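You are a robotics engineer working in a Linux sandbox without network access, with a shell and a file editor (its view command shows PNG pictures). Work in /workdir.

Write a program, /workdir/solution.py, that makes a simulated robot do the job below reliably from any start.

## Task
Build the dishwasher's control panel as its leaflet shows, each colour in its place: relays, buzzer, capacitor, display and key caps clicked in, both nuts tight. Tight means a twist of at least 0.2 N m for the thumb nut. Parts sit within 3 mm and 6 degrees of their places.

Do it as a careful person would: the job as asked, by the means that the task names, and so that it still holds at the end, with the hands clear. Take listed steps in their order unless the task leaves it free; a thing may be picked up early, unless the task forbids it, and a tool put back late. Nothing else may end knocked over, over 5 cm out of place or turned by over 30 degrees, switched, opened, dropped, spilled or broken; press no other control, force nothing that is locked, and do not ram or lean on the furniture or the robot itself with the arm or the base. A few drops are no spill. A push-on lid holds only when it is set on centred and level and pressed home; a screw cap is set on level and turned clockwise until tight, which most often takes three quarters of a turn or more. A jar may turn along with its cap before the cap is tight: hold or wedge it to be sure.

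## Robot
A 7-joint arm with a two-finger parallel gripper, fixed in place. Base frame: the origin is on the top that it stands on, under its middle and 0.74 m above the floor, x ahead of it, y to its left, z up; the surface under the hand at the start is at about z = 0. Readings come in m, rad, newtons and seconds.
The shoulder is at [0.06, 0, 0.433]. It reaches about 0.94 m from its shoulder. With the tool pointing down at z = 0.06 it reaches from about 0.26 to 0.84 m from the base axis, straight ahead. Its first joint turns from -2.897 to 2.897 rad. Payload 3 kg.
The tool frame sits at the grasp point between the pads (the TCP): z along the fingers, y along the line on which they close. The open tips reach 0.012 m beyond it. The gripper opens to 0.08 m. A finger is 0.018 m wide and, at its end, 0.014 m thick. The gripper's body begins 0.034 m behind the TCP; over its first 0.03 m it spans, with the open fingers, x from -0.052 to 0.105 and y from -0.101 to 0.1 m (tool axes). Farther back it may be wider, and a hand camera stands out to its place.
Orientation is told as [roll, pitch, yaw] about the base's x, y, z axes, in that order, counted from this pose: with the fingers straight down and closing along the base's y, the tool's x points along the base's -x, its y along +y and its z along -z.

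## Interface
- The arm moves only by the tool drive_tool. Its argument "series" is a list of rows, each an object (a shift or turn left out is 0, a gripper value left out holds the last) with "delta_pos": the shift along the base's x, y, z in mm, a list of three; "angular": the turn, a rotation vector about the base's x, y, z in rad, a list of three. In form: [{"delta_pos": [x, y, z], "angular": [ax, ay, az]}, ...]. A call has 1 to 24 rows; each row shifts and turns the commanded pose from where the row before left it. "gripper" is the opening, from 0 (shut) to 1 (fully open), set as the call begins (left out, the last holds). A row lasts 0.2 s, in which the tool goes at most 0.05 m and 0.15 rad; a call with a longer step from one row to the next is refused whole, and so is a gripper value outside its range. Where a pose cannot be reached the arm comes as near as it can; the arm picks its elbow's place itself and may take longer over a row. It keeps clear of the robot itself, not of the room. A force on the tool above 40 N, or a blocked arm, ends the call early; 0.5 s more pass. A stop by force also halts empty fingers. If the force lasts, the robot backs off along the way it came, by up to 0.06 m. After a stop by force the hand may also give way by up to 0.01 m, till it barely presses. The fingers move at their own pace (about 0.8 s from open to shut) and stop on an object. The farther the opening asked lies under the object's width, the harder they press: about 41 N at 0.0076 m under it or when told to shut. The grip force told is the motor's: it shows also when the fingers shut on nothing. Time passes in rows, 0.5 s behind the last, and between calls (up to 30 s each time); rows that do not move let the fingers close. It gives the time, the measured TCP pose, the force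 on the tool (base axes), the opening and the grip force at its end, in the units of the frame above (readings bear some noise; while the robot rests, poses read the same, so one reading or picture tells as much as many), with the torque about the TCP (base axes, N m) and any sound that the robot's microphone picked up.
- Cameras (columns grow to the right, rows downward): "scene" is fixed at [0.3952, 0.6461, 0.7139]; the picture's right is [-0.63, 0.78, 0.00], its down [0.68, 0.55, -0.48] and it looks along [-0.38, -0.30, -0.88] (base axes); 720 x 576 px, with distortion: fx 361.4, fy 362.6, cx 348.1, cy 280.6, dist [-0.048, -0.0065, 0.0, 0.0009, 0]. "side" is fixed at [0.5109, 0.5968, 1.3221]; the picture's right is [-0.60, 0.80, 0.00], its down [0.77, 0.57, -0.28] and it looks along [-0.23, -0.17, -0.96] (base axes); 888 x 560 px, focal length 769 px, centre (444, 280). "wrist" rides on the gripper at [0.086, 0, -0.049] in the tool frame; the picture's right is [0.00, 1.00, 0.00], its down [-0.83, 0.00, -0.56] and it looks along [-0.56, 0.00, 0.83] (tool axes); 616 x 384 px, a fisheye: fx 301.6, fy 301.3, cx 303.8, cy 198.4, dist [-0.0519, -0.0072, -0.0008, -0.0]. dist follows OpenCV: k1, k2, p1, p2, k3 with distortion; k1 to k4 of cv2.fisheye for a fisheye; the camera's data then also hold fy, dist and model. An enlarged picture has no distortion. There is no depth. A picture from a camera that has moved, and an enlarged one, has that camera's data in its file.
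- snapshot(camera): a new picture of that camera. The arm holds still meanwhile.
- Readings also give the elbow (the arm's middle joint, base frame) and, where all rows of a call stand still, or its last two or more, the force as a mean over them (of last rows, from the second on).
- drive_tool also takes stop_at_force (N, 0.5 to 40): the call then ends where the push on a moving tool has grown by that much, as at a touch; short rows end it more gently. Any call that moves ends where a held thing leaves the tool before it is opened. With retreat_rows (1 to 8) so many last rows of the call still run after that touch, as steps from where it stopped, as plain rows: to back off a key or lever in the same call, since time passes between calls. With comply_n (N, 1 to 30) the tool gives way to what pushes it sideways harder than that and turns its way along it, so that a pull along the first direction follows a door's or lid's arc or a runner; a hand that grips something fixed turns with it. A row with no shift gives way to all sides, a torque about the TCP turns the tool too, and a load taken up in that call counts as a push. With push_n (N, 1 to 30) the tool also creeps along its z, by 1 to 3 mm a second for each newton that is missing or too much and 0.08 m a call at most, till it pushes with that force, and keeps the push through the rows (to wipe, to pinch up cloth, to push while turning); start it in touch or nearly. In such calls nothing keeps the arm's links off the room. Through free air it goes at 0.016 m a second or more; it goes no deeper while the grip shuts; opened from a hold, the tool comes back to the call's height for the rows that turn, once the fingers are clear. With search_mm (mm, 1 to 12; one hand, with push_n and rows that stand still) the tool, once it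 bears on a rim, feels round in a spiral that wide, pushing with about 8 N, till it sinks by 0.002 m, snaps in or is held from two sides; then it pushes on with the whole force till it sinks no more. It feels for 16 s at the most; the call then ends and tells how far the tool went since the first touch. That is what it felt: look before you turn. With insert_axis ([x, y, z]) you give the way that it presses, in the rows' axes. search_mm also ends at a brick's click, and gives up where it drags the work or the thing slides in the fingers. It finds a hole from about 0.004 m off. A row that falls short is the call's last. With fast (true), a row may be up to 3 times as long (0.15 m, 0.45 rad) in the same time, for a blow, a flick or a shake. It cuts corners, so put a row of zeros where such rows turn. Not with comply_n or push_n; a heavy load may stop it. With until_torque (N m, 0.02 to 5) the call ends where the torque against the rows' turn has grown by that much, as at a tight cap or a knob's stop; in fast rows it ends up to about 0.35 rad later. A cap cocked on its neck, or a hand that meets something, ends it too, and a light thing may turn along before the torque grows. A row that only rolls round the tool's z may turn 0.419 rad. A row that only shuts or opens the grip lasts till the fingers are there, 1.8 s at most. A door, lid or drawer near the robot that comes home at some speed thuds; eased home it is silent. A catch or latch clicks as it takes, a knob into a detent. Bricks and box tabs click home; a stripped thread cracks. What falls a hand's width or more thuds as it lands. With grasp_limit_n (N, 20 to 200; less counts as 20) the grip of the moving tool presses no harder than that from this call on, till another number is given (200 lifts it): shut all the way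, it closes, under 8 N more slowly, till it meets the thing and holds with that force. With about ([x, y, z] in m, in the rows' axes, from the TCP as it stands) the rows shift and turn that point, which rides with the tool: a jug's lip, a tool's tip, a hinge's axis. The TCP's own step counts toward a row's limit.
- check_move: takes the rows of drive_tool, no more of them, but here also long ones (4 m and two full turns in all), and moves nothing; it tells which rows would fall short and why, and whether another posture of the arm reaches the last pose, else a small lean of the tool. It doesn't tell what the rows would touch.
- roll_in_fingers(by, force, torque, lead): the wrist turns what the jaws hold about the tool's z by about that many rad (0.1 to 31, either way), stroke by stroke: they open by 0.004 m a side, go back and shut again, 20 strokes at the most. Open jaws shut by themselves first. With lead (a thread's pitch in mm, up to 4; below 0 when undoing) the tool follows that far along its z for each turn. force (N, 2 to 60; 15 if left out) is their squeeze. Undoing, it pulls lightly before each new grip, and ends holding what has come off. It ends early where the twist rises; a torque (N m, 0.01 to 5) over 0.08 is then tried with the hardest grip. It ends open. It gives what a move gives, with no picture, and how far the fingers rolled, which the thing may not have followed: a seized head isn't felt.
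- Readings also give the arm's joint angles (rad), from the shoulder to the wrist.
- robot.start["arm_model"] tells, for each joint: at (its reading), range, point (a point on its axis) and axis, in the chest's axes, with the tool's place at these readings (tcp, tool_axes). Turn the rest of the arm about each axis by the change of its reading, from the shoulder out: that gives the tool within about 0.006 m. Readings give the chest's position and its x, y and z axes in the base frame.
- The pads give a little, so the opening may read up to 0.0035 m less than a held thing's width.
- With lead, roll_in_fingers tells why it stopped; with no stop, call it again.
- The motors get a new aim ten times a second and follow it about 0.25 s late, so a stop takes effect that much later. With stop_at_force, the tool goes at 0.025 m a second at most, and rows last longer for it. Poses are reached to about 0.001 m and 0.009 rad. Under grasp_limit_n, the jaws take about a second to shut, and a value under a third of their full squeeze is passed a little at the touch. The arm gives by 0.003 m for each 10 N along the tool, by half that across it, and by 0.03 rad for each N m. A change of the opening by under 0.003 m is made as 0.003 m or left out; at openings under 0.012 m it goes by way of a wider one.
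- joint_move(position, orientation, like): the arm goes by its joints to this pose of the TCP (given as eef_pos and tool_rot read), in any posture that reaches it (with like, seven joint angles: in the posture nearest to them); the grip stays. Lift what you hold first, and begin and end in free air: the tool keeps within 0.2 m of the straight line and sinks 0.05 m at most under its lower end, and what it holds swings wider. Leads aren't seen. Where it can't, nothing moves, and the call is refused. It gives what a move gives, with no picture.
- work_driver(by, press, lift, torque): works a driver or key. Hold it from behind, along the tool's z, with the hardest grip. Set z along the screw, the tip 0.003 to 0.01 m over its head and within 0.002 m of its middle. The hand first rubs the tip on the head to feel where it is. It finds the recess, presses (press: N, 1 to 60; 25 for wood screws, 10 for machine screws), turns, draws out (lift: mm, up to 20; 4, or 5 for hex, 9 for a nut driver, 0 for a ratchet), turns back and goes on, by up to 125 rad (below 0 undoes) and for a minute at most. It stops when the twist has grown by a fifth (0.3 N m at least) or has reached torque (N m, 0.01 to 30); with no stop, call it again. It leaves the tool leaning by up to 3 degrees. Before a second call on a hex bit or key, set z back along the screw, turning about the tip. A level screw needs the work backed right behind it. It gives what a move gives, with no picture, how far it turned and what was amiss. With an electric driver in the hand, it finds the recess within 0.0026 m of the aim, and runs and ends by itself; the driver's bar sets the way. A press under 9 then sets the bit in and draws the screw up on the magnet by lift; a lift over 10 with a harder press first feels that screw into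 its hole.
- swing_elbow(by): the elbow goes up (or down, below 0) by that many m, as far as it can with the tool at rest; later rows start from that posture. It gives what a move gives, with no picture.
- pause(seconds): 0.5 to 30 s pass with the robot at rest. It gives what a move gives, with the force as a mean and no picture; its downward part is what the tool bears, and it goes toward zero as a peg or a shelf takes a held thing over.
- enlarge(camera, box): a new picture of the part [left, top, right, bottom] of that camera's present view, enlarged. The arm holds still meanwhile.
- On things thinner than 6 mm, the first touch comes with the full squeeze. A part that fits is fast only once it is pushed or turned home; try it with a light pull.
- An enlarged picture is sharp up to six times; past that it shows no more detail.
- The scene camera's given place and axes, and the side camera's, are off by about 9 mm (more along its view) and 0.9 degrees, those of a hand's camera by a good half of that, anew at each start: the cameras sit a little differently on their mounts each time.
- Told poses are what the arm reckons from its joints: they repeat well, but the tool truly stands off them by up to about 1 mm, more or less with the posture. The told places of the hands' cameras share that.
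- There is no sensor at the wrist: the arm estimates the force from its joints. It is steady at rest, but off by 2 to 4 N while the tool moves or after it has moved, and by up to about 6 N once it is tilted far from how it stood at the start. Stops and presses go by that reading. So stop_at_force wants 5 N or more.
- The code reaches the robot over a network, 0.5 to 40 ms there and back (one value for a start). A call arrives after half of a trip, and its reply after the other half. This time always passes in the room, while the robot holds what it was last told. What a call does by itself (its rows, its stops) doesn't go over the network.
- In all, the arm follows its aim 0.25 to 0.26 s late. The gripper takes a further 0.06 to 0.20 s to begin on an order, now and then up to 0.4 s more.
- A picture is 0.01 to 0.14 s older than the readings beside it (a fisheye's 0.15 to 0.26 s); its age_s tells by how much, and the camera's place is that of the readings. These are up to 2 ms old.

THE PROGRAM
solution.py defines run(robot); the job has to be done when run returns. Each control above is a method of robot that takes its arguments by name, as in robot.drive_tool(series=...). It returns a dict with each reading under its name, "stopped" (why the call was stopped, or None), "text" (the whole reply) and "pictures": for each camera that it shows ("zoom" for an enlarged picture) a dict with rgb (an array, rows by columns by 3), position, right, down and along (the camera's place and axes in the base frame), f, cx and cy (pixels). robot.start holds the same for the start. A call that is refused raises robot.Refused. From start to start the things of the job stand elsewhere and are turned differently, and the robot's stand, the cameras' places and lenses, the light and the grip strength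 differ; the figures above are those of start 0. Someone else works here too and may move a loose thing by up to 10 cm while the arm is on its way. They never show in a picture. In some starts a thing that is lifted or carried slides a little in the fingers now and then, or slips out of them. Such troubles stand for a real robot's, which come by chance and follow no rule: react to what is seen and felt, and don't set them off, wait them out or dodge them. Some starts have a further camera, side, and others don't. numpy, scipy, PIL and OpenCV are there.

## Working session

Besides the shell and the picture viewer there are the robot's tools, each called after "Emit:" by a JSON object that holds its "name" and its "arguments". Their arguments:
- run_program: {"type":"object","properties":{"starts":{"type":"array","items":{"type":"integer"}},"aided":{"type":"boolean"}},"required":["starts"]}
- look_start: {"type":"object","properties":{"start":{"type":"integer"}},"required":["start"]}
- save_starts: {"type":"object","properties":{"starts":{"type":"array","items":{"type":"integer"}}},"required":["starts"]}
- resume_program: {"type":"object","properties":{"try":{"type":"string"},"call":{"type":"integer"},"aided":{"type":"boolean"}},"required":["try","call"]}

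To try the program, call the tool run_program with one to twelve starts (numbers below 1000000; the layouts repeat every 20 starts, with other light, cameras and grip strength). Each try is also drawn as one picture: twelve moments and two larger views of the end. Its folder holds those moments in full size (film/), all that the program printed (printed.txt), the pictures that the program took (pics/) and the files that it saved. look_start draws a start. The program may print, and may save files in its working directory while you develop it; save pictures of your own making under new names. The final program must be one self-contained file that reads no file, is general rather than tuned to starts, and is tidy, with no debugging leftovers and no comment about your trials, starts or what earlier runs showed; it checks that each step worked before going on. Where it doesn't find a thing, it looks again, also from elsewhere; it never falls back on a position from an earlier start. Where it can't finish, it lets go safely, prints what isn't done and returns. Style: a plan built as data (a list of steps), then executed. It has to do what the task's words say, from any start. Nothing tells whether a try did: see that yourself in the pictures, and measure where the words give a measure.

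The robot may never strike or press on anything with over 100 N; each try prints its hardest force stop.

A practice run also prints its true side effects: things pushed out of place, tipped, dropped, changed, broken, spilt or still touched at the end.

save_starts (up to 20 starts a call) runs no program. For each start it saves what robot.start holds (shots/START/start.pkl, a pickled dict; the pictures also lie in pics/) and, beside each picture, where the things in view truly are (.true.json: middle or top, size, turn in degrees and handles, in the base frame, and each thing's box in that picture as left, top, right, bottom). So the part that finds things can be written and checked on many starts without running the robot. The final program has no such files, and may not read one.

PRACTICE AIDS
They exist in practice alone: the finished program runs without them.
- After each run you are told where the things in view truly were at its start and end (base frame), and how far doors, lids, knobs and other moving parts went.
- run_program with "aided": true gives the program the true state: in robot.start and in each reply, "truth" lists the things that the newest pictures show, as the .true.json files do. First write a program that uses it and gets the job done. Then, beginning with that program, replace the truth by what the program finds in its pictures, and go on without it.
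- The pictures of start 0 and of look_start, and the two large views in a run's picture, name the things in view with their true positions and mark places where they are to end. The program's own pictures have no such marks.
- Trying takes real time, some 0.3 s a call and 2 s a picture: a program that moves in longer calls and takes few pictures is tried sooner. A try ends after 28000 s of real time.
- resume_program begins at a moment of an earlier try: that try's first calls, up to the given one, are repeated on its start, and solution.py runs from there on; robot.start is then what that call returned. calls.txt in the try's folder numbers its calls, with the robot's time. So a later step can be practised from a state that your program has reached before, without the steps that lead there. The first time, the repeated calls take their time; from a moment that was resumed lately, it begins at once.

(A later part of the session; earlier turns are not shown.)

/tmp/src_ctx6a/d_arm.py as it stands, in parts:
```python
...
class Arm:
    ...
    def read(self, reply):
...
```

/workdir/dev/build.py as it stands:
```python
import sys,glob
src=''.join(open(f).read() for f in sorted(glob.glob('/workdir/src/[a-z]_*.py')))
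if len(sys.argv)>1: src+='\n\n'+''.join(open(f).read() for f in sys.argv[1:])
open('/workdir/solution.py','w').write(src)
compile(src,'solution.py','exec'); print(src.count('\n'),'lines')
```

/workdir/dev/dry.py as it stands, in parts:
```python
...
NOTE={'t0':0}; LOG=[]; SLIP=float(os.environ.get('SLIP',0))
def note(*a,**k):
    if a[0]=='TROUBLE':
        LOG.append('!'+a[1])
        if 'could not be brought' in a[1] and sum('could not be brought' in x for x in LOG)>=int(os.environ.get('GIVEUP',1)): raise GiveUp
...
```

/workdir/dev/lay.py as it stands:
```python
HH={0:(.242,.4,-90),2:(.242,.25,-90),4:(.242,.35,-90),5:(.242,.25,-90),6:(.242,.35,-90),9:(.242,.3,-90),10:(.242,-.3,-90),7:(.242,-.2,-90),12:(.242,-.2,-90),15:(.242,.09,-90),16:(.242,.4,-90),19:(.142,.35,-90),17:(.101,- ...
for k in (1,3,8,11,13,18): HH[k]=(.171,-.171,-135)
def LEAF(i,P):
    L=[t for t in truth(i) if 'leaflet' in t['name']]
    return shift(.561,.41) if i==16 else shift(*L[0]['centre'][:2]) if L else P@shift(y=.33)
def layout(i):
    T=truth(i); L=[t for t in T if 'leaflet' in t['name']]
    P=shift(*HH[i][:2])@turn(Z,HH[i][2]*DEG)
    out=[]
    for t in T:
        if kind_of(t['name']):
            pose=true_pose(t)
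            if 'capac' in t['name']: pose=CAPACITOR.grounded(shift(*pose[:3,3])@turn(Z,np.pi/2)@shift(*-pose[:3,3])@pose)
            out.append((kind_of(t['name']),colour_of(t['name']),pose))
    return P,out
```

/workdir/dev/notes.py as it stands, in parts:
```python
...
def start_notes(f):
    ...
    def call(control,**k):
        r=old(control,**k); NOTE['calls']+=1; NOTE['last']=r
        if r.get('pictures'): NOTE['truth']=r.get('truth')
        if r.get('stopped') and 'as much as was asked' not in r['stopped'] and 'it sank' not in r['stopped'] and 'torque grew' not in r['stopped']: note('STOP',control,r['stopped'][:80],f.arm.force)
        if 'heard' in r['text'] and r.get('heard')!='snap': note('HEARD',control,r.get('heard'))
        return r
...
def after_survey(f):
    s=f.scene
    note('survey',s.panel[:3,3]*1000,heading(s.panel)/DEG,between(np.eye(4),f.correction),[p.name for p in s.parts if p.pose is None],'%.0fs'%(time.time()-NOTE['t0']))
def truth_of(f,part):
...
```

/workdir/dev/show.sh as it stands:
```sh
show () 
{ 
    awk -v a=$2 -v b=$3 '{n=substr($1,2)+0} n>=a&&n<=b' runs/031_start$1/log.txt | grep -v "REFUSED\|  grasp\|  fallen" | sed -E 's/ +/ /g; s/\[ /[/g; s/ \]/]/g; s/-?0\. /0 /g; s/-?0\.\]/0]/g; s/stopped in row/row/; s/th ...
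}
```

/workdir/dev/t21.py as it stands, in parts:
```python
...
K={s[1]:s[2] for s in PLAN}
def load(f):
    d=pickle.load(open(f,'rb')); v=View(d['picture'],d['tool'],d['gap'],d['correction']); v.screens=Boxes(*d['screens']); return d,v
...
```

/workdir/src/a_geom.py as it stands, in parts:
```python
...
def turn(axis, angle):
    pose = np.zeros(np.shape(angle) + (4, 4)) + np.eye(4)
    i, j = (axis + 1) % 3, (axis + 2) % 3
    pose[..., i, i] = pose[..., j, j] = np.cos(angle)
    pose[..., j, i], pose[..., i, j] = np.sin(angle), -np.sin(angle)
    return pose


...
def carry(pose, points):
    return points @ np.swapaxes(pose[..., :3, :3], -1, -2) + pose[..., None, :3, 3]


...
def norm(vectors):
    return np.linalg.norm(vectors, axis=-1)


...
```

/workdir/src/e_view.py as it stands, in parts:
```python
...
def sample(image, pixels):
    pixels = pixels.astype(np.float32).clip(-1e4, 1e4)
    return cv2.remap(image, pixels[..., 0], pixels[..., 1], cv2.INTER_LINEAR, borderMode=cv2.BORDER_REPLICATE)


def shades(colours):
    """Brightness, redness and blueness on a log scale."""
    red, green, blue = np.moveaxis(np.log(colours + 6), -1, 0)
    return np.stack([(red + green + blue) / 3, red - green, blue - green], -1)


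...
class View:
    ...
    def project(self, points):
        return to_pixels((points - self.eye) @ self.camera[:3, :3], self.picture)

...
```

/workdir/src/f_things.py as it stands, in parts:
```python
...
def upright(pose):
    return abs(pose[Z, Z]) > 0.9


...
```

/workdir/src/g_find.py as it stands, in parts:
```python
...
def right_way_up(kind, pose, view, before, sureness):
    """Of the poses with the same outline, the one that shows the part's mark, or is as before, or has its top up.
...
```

```bash
cd /workdir && cat src/c_route.py; sed -n 68,79p src/b_kin.py; . dev/show.sh; show 38 314 332; show 41 757 775; show 28 783 795;  show 23 105 118; sed -n 316,330p runs/031_start38/calls.txt | tr '\n' ';'
```

```text
# ---------------------------------------------------------------- postures and routes

JOINT_WEIGHTS = np.array([1.0, 1.0, 1.0, 1.0, 0.7, 0.6, 0.3])
LINK_GAP = 4 * MM
TABLE = Boxes.spanning((-2000, 2000, -2000, 2000, -100, 0))


def posture_costs(q, obstacles, near):
    """Low for postures with the elbow up, room in each joint and air round the links."""
    upper = link_poses(q)[0]
    elbow = carry(upper, UPPER_ARM[None])[:, 0] - SHOULDER
    gap = arm_clearance(q, obstacles[obstacles.corners()[..., Z].max(1) > 0.07] + TABLE)
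    cost = ((np.maximum(1 - joint_room(q) / 0.25, 0) ** 2).sum(1) * 3 + 4 * abs(upper[:, Z, Y]) ** 2
            + 3 * np.maximum(1 - gap / 0.04, 0) ** 2 + 4 * np.maximum(0.15 - elbow[:, Z], 0)
            + 0.25 * norm((q - near) * JOINT_WEIGHTS) + 0.3 * abs(q[:, 2]))
    return np.where((gap > LINK_GAP) & (joint_room(q).min(1) > 0.025) & (q[:, 1] > -1.0), cost, np.inf)


def follow(q, tool):
    """The posture that the arm comes to when its tool goes straight from posture q to this pose."""
    start = tool_pose(q)
    way, spin = between(start, tool)
    count = int(max(norm(way) / 0.03, norm(spin) / 0.2)) + 1
    for goal in [*blend(start, tool, np.arange(1, count + 1) / count), tool, tool]:
        poses = tool_pose(np.vstack([q, q + 1e-5 * np.eye(7)]))
        spins = poses[1:, :3, :3] @ poses[0, :3, :3].T
        jacobian = np.c_[poses[1:, :3, 3] - poses[0, :3, 3], spins[:, [2, 0, 1], [1, 2, 0]]].T / 1e-5
        weights = np.clip(joint_room(q) / 0.2, 0.1, 1)
        q = q + weights * np.linalg.lstsq(jacobian * weights, np.concatenate(between(poses[0], goal)), 1e-3)[0]
    reached = norm(np.concatenate(between(tool_pose(q), tool))) < 5e-4
    return q if reached and joint_room(q).min() > 0.015 else None


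def best_posture(poses, obstacles, near):
    """Cost and postures for a run of tool poses that the arm can go through, or None."""
    q = postures_for(poses[0])
    if not len(q):
        return None
    costs = posture_costs(q, obstacles, near)
    for _ in range(3):
        k = np.argmin(costs)
        if np.isinf(costs[k]):
            break
        run = [q[k]]
        while run[-1] is not None and len(run) < len(poses):
            run.append(follow(run[-1], poses[len(run)]))
        if run[-1] is not None:
            cost = posture_costs(np.array(run), obstacles, near).max()
            if np.isfinite(cost):
                return cost, run
        costs[norm(q - q[k]) < 0.7] = np.inf
    return None


def route(start, goal, body, obstacles, margin=0.015):
    """Postures to go through, so that the links and the body on the tool keep clear."""
    obstacles = obstacles + TABLE
    ends = body.clearance(tool_pose(np.array([start, goal])), obstacles)
    link_ends = arm_clearance(np.array([start, goal]), obstacles)

    def free(a, b):
        q = np.linspace(a, b, int(norm((b - a) * JOINT_WEIGHTS) / 0.025) + 3)
        away = np.array([norm((q - end) * JOINT_WEIGHTS) for end in (start, goal)])
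        wanted = np.minimum((ends[:, None] - 1.5 * MM + 0.03 * away).min(0), margin)
        return ((body.clearance(tool_pose(q), obstacles) >= wanted).all()
                and arm_clearance(q[::2], obstacles).min() >= min(link_ends.min() - 2 * MM, margin))

    def stray(q, wild):
        """A posture near q: with the tool higher and farther out, or, if wild, anywhere."""
        if wild:
            return np.clip(q + chance.normal(size=7) * 0.2 / JOINT_WEIGHTS, *(JOINT_RANGE + [0.05, -0.05]).T)
        tool = tool_pose(q)
        way = chance.uniform(-0.03, 0.09) * outward(tool[:3, 3]) + chance.uniform(-0.02, (0.02, 0.02, 0.12))
        return follow(q, shift(*way) @ tool)

    def shortened(path):
        if len(path) == 1:
            return []
        leap = next((k for k in range(len(path) - 1, 1, -1) if free(path[0], path[k])), 1)
        return [path[leap]] + shortened(path[leap:])

    if free(start, goal):
        return [goal]
    most = tool_pose(np.array([start, goal]))[:, Z, 2:].max(0) + 0.2
    chance, trees = np.random.default_rng(0), ([[start]], [[goal]])
    for attempt in range(1500):
        own, other = trees[attempt % 2], trees[1 - attempt % 2]
        path = own[chance.integers(len(own))]
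        q = stray(path[-1], attempt > 60 and attempt % 3 > 0)
        if q is not None and (tool_pose(q)[Z, 2:] < most).all() and free(path[-1], q):
            own.append(path + [q])
            for rest in sorted(other, key=lambda rest: norm((rest[-1] - q) * JOINT_WEIGHTS))[:1] + other[-1:]:
                if free(q, rest[-1]):
                    return shortened((own[-1] + rest[::-1])[::-1 if attempt % 2 else 1])
    return None
    return sum((slat.at(shift(x * MM, y * MM) @ turn(Z, k * np.pi / 4)) for k in range(4)), NOTHING)


STAND = (Boxes.spanning((-200, 146, -129, 213, 73, 100), (-95, 80, -95, 95, 100, 125), (-95, 60, -60, 60, 100, 200))
         + column(0, 0, 110, 0, 73) + column(60, 0, 89, 100, 200) + column(60, 0, 60, 200, 380)
         + column(-164, 169, 32, 100, 1200))
ARM_BALLS = [np.array(balls) * MM for balls in (
    [(0, 0, 150, 58), (10, 0, 220, 60), (60, 50, 290, 60), (82, 60, 316, 60), (82, -60, 316, 60)],
    [(0, -30, -340, 60), (0, 0, -280, 60), (0, 0, -220, 58), (0, 55, -180, 42), (0, 85, -130, 30),
     (0, 90, -80, 32), (0, 75, 0, 55)],
    [(0, 0, 0, 55), (-88, 0, -42, 48), (-88, 0, 10, 50), (-88, 0, 60, 48)])]
HUB_BALLS = np.array([(0, 70, 0, 60), (0, -70, 0, 60), (0, 0, 0, 58), (0, -30, -70, 58)]) * MM
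c316 #27 refit capacitor 0.7532 [-1. 2.8 -0.1]mm [0 0 0]deg
c320 grip capacitor 0.013 0.01397 [0.2 0.2 -0.2]mm [0 0 0.1]deg
c329 #28 in hand capacitor 0.9004 [0 -0.4 -0.6]mm [0 0 0]deg
c331 lower capacitor 0.003 [0 -0.3 2.1]mm [0.1 0 -0.2]deg [-1.7 0 0.9]
c759 #68 refit capacitor 0.7843 [0 1.8 0]mm [0 0 0]deg
c763 grip capacitor 0.0129 0.01397 [-0.3 0.3 0.4]mm [-0.1 -0.1 -0.2]deg
c773 #69 in hand capacitor 0.684 [2.7 -0.6 -0.8]mm [0 0 0]deg
c775 lower capacitor 0.003 row 15: t [0.2 0.3 6.4]mm [-0.2 0 0]deg [0.4 -0.9 -0.9]
c783 #63 seated left nut 0.6231 [0.5 0 -0.9]mm [0 0 0]deg
c784 nut 0000000000000101011 [('thumb nut', [0.252, -0.086, 0.058], -91.0, 0)]
c784 RESULT left nut True
c793 #64 sight right nut 0.7818 [185.3 -572. 7.6] [0 0 1.]
c793 #65 refit right nut 0.7818 [-6.2 3.2 0.2]mm [-180 0 0]deg
c106 press row 21: F changed by as much [-0.1 -0.7 0.1]mm [0 0 0]deg [0.8 -0.2 0.3]
c108 clicked blue relay True [('blue relay', [0.232, -0.141, 0.031], 45.0, 0)]
c108 RESULT blue relay True
c117 #8 refit orange relay 0.9334 [-0.1 -0.3 -0.6]mm [0 0 0]deg
316 521.7 s enlarge;317 523.5 s drive_tool;318 524.2 s drive_tool;319 527.2 s drive_tool;320 528.3 s drive_tool;321 530.5 s drive_tool;322 531.9 s joint_move;323 535.4 s joint_move;324 536.8 s joint_move;325 539.4 s joint_move;326 541.5 s joint_move;327 541.5 s check_move;328 542.5 s pause;329 542.6 s enlarge;330 543.7 s drive_tool;
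```

```bash
cd /workdir && python3 - <<'E'
s=open('dev/notes.py').read()
s=s.replace("        r=old(control,**k); NOTE['calls']+=1; NOTE['last']=r\n","        q0=f.arm.q; r=old(control,**k); NOTE['calls']+=1; NOTE['last']=r\n        if control in ('joint_move','drive_tool'):\n            with open('moves.txt','a') as o: o.write(repr((NOTE['calls'],control,q0.tolist(),f.arm.q.tolist(),np.round(k.get('like',0),3).tolist(),f.arm.gap))+'\\n')\n")
s=s.replace("    note('survey',","    pickle.dump((s.panel,s.leaflet),open('scene.pkl','wb'))\n    note('survey',")
open('dev/notes.py','w').write(s)
E
python3 dev/build.py; export OMP_NUM_THREADS=1 OPENBLAS_NUM_THREADS=1; (FLIP=1 timeout 500 python3 dev/dry.py 3 2>&1 | sed 's/\[UN:[a-z_ 0-9]*\]/u/g' | tail -3 | cut -c1-300) & (timeout 500 python3 dev/t15.py 2>&1 | tail -5 | cut -c1-200); wait; python3 dev/build.py dev/notes.py
```

```text
2036 lines
Traceback (most recent call last):
  File "/workdir/dev/t15.py", line 5, in <module>
    for f in sorted(glob.glob(sys.argv[1])):
                              ~~~~~~~~^^^
IndexError: list index out of range
3 None black relay:ss[! is not in its socket][! is not in its socket][! is not in its socket][! is not in its socket][! is not in its socket][! is not in its socket][! i FAIL [ 252. -119.   33.] 426 6s
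2084 lines
```

```bash
cd /workdir && grep -n "push_n\|stopped" dev/dry.py | cut -c1-220; cat dev/t15.py | cut -c1-260
```

```text
18:    def __init__(s,q): s.q=q; s.pose=s.aim=tool_pose(q); s.gap=.08; s.stopped=''; s.snapped=False; s.force=0; s.want=0; s.n=0
exec(open('/workdir/solution.py').read()+open('/workdir/dev/data.py').read())
def note(*a,**k): pass
rng=np.random.default_rng(0); res=[]; ims=[]
INFO={s[1]:(s[2],s[3]) for s in PLAN}
for f in sorted(glob.glob(sys.argv[1])):
    d,v=note_view(f)
    if d['a'][0]!='refit' or not INFO[d['a'][1]][0].small: continue
    if '022_start0' in f and 38<=int(f[-7:-4])<=54: continue
    kind,colour=INFO[d['a'][1]]; P=d['poses'][0]
    top=TopView(v,np.r_[P[:2,3],0],.11,CELL,d['table']); row=[]
    def best(prior):
        S=[s for s in top.sightings(colour,[Part('',kind,colour,None,prior,tumbled=True)]) if norm(s[2][:2,3]-prior[:2,3])<.015]
        return max(S,key=lambda s:s[0]) if S else (0,kind,prior)
    s0=best(P); ref=s0[2] if d['a'][2]==0 else P
    for k in range(2):
        a=rng.uniform(0,7); prior=shift(*ref[:3,3]+.005*np.array([np.cos(a),np.sin(a),0]))@turn(Z,rng.normal()*.08)@shift(*-ref[:3,3])@ref
        s=best(prior); e=norm(s[2][:2,3]-ref[:2,3])*1000; lie=abs(s[2][Z,:3]@ref[Z,:3])>.9
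        yaw=0 if kind.round and upright(ref) else abs(wrap(heading(levelled(s[2]))-heading(levelled(ref)),np.pi/2))/DEG
        row.append((round(s[0],2),round(e,1),round(yaw),lie))
    a=rng.uniform(0,7); neg=best(shift(.035*np.cos(a),.035*np.sin(a))@ref)[0]
    bad=any(r[0]<.58 or r[1]>1.6 or r[2]>4 or not r[3] for r in row) or neg>.5 or d['a'][2]==0
    res.append(bad)
    if bad:
        print(f[5:-4],d['a'][1],'%.2f'%d['a'][2],'%.2f'%s0[0],[tuple(map(float,r)) for r in row],'neg %.2f'%neg,flush=True)
        im=v.picture['rgb'].copy(); draw(im,v,kind.shape,s[2]); c=v.project(ref[None,:3,3])[0]; im=cv2.getRectSubPix(im,(200,200),c.tolist()); cv2.putText(im,f[14:-4],(2,12),0,.4,(0,255,255)); ims.append(im)
print(len(res),sum(res))
if ims: tile(ims[:24],'pics/m1.png',6,240)
```

```bash
cd /workdir && sed -n 18,40p dev/dry.py | cut -c1-200; python3 dev/build.py; cat > dev/t30.py <<'E'
exec(open('/workdir/dev/t21.py').read().split("def shrink")[0])
import collections
R=collections.defaultdict(list)
for f in sorted(glob.glob('runs/02[68]*/n*.pkl')+glob.glob('runs/031*/n*.pkl')):
    d,v=load(f)
    if d['a'][0]!='refit' or not K[d['a'][1]].mark or not d['a'][2] or not d['truth']: continue
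    kind=K[d['a'][1]]; P=d['poses'][0]; t=min(d['truth'],key=lambda t:norm(np.array(t['centre'])-P[:3,3]))
    if not upright(P): continue
    up=t.get('tilt',0)<90
    if P[Z,Z]<0: P=P@turn(X,np.pi)
    ev=[]
    for o in (P,P@turn(Z,np.pi)):
        b,k=(carry(o,p) for p in kind.mark); ev.append(np.diff([shades(sample(v.image,v.project(p)[None]))[...,0].mean() for p in (k,b)])[0])
    a=[right_way_up(kind,P,v,pr,0)[0][Z,Z]>0 for pr in (P,P@turn(X,np.pi),None)]
    R[d['a'][1],up].append('%.2f%s'%(max(ev),'' if all(x==up for x in a) else '!'+''.join(str(int(x==up)) for x in a)))
for k in R: print(k,' '.join(sorted(R[k])))
E
python3 dev/t30.py
```

```text
    def __init__(s,q): s.q=q; s.pose=s.aim=tool_pose(q); s.gap=.08; s.stopped=''; s.snapped=False; s.force=0; s.want=0; s.n=0
    def swing(s,q): s.q=q; s.pose=s.aim=tool_pose(q); s.n+=1; return True
    def slide(s,goal,*a,**k):
        q=follow(s.q,goal); s.n+=1
        if q is None:
            LOG.append('UN:%s %s'%(sys._getframe(2).f_code.co_name,np.argmin(joint_room(s.q))+1)); Q=postures_for(goal); q=Q[np.argmin(norm(Q-s.q))] if len(Q) else s.q
        s.q=q; s.pose=s.aim=goal; return True
    def can_slide(s,*g): return follow(s.q,g[-1]) is not None
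    def jaws(s,o): s.gap=o or s.want; s.n+=1
    def call(s,*a,**k): s.n+=1
def scatter(f,part,pose,rng,reach=.1,tumble=True):
    for _ in range(200):
        a=rng.uniform(0,7); r=rng.uniform(0,reach)
        rest=part.kind.rests[rng.integers(len(part.kind.rests)) if tumble and rng.random()<.5 else 0]
        p=shift(pose[0,3]+r*np.cos(a),pose[1,3]+r*np.sin(a))@turn(Z,rng.uniform(0,7) if part.kind.small else heading(pose)+rng.normal()*.2)@rest
        if part.kind.shape.boxes.clearance(p[None],f.scene.obstacles(part)+HOUSING_BULK.at(f.scene.panel)+(Boxes.spanning((-200,156,-139,223,0,100)) if part.kind.small else NOTHING))[0]>.002: return p
    return pose
_route=route
def route(*a):
    r=_route(*a)
    if r is None: pickle.dump(a,open('/tmp/route_%d.pkl'%len(glob.glob('/tmp/route_*')),'wb'))
    return r
class Dry(Fitter):
2036 lines
('buzzer', True) 0.57 0.59 0.61 0.61 0.62 0.65 0.67 0.68 0.73 0.76 0.77 0.80 0.82 0.83 0.84 0.88 0.90 0.92
('capacitor', True) 0.24 0.28 0.40 0.45 0.46 0.64 0.75 0.79 0.80 0.90 0.91 0.91 0.98 0.98 1.01 1.03 1.10 1.26 1.26 1.38
('display', True) 0.32 0.46 0.49 0.50 0.50 0.51 0.51 0.52 0.52 0.52 0.52 0.53 0.53 0.53 0.53 0.54 0.54 0.54 0.54 0.54 0.54 0.54 0.54 0.54 0.54 0.54 0.54 0.54 0.54 0.55 0.55 0.55 0.55 0.55 0.55 0.55 0.55 0.55 0.55 0.55 0.55 0.56 0.56 0.56 0.56 0.56 0.57 0.65 0.65 0.67 0.67 0.67 0.68 0.68 0.68 0.68 0.69 0.69 0.69 0.69 0.69 0.69 0.69 0.69 0.69 0.69 0.70 0.70 0.70 0.70 0.70 0.70 0.70 0.70 0.70 0.70 0.70 0.70 0.70 0.70 0.70 0.71 0.71 0.71 0.71 0.71 0.71 0.71 0.71 0.72 0.72 0.72 0.73 0.74 0.75 0.80 0.80 0.90 0.90 0.93 0.94 0.97 0.98 0.99 1.02 1.03 1.06 1.10 1.11 1.25 1.27 1.28 1.29 1.39
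('display', False) 0.00 0.01 0.01 0.04
```

```bash
cd /workdir && ls && ls dev src runs && wc -l src/*.py && cat dev/dry.py
```

```text
dev
pics
runs
shots
solution.py
src
start0
dev:
__pycache__
base.py
build.py
cal.pkl
crop.py
data.py
drop.py
dry.py
ed.py
fit0.py
l.sh
lay.py
m_b.py
m_f.py
m_h.py
m_p.py
mont.py
mv.py
n.sh
notes.py
ortho0.py
p_self.py
show.sh
t1.py
t10.py
t11.py
t12.py
t13.py
t14.py
t15.py
t16.py
t17.py
t18.py
t19.py
t2.py
t20.py
t21.py
t22.py
t23.py
t24.py
t25.py
t26.py
t27.py
t28.py
t29.py
t3.py
t30.py
t4.py
t5.py
t6.py
t7.py
t8.py
t9.py
t_kin.py
truth.py
x1.py
x2.py
x20.py
x21.py
x22.py
x3.py

runs:
003_start2
004_start12
005_start0
006_start0
007_start0
008_start9
009_start0
010_start0
011_start0
012_start0
013_start1
013_start17
014_start10
014_start14
014_start15
014_start19
014_start5
014_start7
015_start19
016_start6
017_start6
018_start6
019_start6
020_start6
021_start6
022_start0
022_start1
022_start19
022_start5
023_start19
024_start19
025_start16
026_start24
026_start25
026_start29
026_start30
026_start31
026_start35
026_start36
026_start37
027_start35
028_start23
028_start28
028_start33
028_start38
028_start41
028_start46
029_start41
030_start41
031_start23
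031_start28
031_start33
031_start38
031_start41
031_start46

src:
a_geom.py
b_kin.py
c_route.py
d_arm.py
e_view.py
f_things.py
g_find.py
h_scene.py
i_plan.py
j_eyes.py
k_work.py
z_main.py
  151 src/a_geom.py
   99 src/b_kin.py
   97 src/c_route.py
   76 src/d_arm.py
  244 src/e_view.py
  121 src/f_things.py
  253 src/g_find.py
   90 src/h_scene.py
  273 src/i_plan.py
  219 src/j_eyes.py
  365 src/k_work.py
   48 src/z_main.py
 2036 total
exec(open('/workdir/solution.py').read()+open('/workdir/dev/data.py').read()+open('/workdir/dev/lay.py').read())
import time,os,traceback
NOTE={'t0':0}; LOG=[]; SLIP=float(os.environ.get('SLIP',0))
def note(*a,**k):
    if a[0]=='TROUBLE':
        LOG.append('!'+a[1])
        if 'could not be brought' in a[1] and sum('could not be brought' in x for x in LOG)>=int(os.environ.get('GIVEUP',1)): raise GiveUp
class GiveUp(Exception): pass
def attempt_(*a):
    try: return attempt(*a)
    except GiveUp: return False
def truth_of(*a): return ''
def dump_fallen(*a): pass
_lose=Part.lose
def lose(s): s.saved=s.pose; _lose(s)
Part.lose=lose
class DryArm:
    def __init__(s,q): s.q=q; s.pose=s.aim=tool_pose(q); s.gap=.08; s.stopped=''; s.snapped=False; s.force=0; s.want=0; s.n=0
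    def swing(s,q): s.q=q; s.pose=s.aim=tool_pose(q); s.n+=1; return True
    def slide(s,goal,*a,**k):
        q=follow(s.q,goal); s.n+=1
        if q is None:
            LOG.append('UN:%s %s'%(sys._getframe(2).f_code.co_name,np.argmin(joint_room(s.q))+1)); Q=postures_for(goal); q=Q[np.argmin(norm(Q-s.q))] if len(Q) else s.q
        s.q=q; s.pose=s.aim=goal; return True
    def can_slide(s,*g): return follow(s.q,g[-1]) is not None
    def jaws(s,o): s.gap=o or s.want; s.n+=1
    def call(s,*a,**k): s.n+=1
def scatter(f,part,pose,rng,reach=.1,tumble=True):
    for _ in range(200):
        a=rng.uniform(0,7); r=rng.uniform(0,reach)
        rest=part.kind.rests[rng.integers(len(part.kind.rests)) if tumble and rng.random()<.5 else 0]
        p=shift(pose[0,3]+r*np.cos(a),pose[1,3]+r*np.sin(a))@turn(Z,rng.uniform(0,7) if part.kind.small else heading(pose)+rng.normal()*.2)@rest
        if part.kind.shape.boxes.clearance(p[None],f.scene.obstacles(part)+HOUSING_BULK.at(f.scene.panel)+(Boxes.spanning((-200,156,-139,223,0,100)) if part.kind.small else NOTHING))[0]>.002: return p
    return pose
_route=route
def route(*a):
    r=_route(*a)
    if r is None: pickle.dump(a,open('/tmp/route_%d.pkl'%len(glob.glob('/tmp/route_*')),'wb'))
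    return r
class Dry(Fitter):
    def __init__(s,parts,P,rng):
        s.arm=DryArm(np.array([np.arctan2(P[1,3],P[0,3]-.06),0,0,2.1,0,.8,.0])); s.scene=Scene(parts); s.planner=Planner(s.scene,s.arm); s.rng=rng
        s.held=s.grasp=s.width=s.lie=s.way_out=None; s.scene.panel=P; s.scene.leaflet=P@LEAFLET_PLACE
        s.lens=shift(.086,0,-.049); s.lens[:3,:3]=np.array([[0,1,0],[-.83,0,-.56],[-.56,0,.83]]).T; u,_,v=np.linalg.svd(s.lens[:3,:3]); s.lens[:3,:3]=u@v
    def picture(s,wide=False): s.arm.n+=2; return 1
    def refit(s,p): return True
    def search_ledges(s,*a): pass
    def see_grasp(s,v): pass
    def find_small(s,*a,**k): return []
    def inspect(s,p,play): return p.pose
    def search(s,place,d,side=0):
        if not s.look_at(place,d,side,.3): LOG.append('NOLOOK')
        for p in s.scene.loose():
            if p.pose is None: p.pose=p.saved
    def twist(s,start,angle,*a):
        s.arm.slide(start@turn(Z,angle/2)); s.arm.slide(start@turn(Z,angle)); s.arm.slide(start@turn(Z,angle/2)); s.arm.slide(start); return True
    def take(s,p,m):
        s.arm.want=m.width-.001; old=p.pose; r=super().take(p,m)
        if r and s.rng.random()<SLIP:
            s.held=None; p.lose(); p.saved=scatter(s,p,old,s.rng); LOG.append('slip'); raise Trouble('')
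        return r
    def feel_in(s,*a): s.arm.snapped=True
    def press(s,p):
        s.arm.want=0; super().press(p); s.arm.snapped=p.top_known or s.rng.random()<.5
    def rake(s,p,*a): LOG.append('RD'[int(a[0].on_top)]+'%d,%d'%tuple(a[0].stroke[:2]*1000)); s.arm.want=0; super().rake(p,*a)
    def shift_part(s,p,m): LOG.append('s' if p is s.now else 'o'); super().shift_part(p,m)
def trial(i,j=None,seed=0):
    rng=np.random.default_rng(seed+100*i); P,L=layout(i); LOG.clear(); t0=time.time()
    if j is not None:
        P2,L2=layout(j); L=[l for l in L if not l[0].small]+[(k,c,P@inverse(P2)@p) for k,c,p in L2 if k.small]
    parts=[Part(*s[1:]) for s in PLAN]; f=Dry(parts,P,rng); f.scene.leaflet=shift(*(LEAF(i,P)-P@shift(y=.33))[:2,3])@f.scene.leaflet
    for p in sorted(parts,key=lambda p:p.kind.small):
        m=[l for l in L if l[0] is p.kind and l[1]==p.colour]
        if m: L=[l for l in L if l is not m[0]]
        pose=m[0][2] if m else P@shift(.3,.1)@p.kind.rests[0]
        for r in (.1,.2,.3,.4):
            if j is not None and p.kind.small and p.kind.shape.boxes.clearance(pose[None],f.scene.obstacles(p)+Boxes.spanning((-200,150,-133,217,0,100)))[0]<.001 or not m and r==.1: pose=scatter(f,p,pose,rng,r,False)
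        p.pose=pose
        if os.environ.get('FLIP') and p.kind.small: p.pose=pose@turn(X,np.pi); p.tumbled=True
    out=[]
    for (action,*_),p in zip(PLAN,parts):
        f.now=p; LOG.clear(); t1=time.time(); p.mounted=attempt_(f,action,p)
        l=''.join(x if len(x)==1 else '['+x.replace('the '+p.name,'').strip()[:40]+']' for x in LOG if x not in('!',) and 'this way round' not in x)
        if l.strip('s') or len(l)>3 or time.time()-t1>20: out.append(p.name.replace(' key cap','C')+':'+l[:150]+('(%.0fs)'%(time.time()-t1) if time.time()-t1>20 else ''))
        if not p.mounted:
            out.append('FAIL %s'%(p.pose[:3,3]*1000).round() if p.pose is not None else 'FAIL'); pickle.dump((f.scene,f.arm.q,parts.index(p)),open(f'/tmp/fail_{i}_{j}.pkl','wb')); break
    print(i,j,' '.join(out),f.arm.n,'%.0fs'%(time.time()-t0),flush=True)
if __name__=='__main__':
    for a in sys.argv[1:]:
        try: trial(*map(int,a.split(',')))
        except Exception: print(a,traceback.format_exc()[-700:])
```

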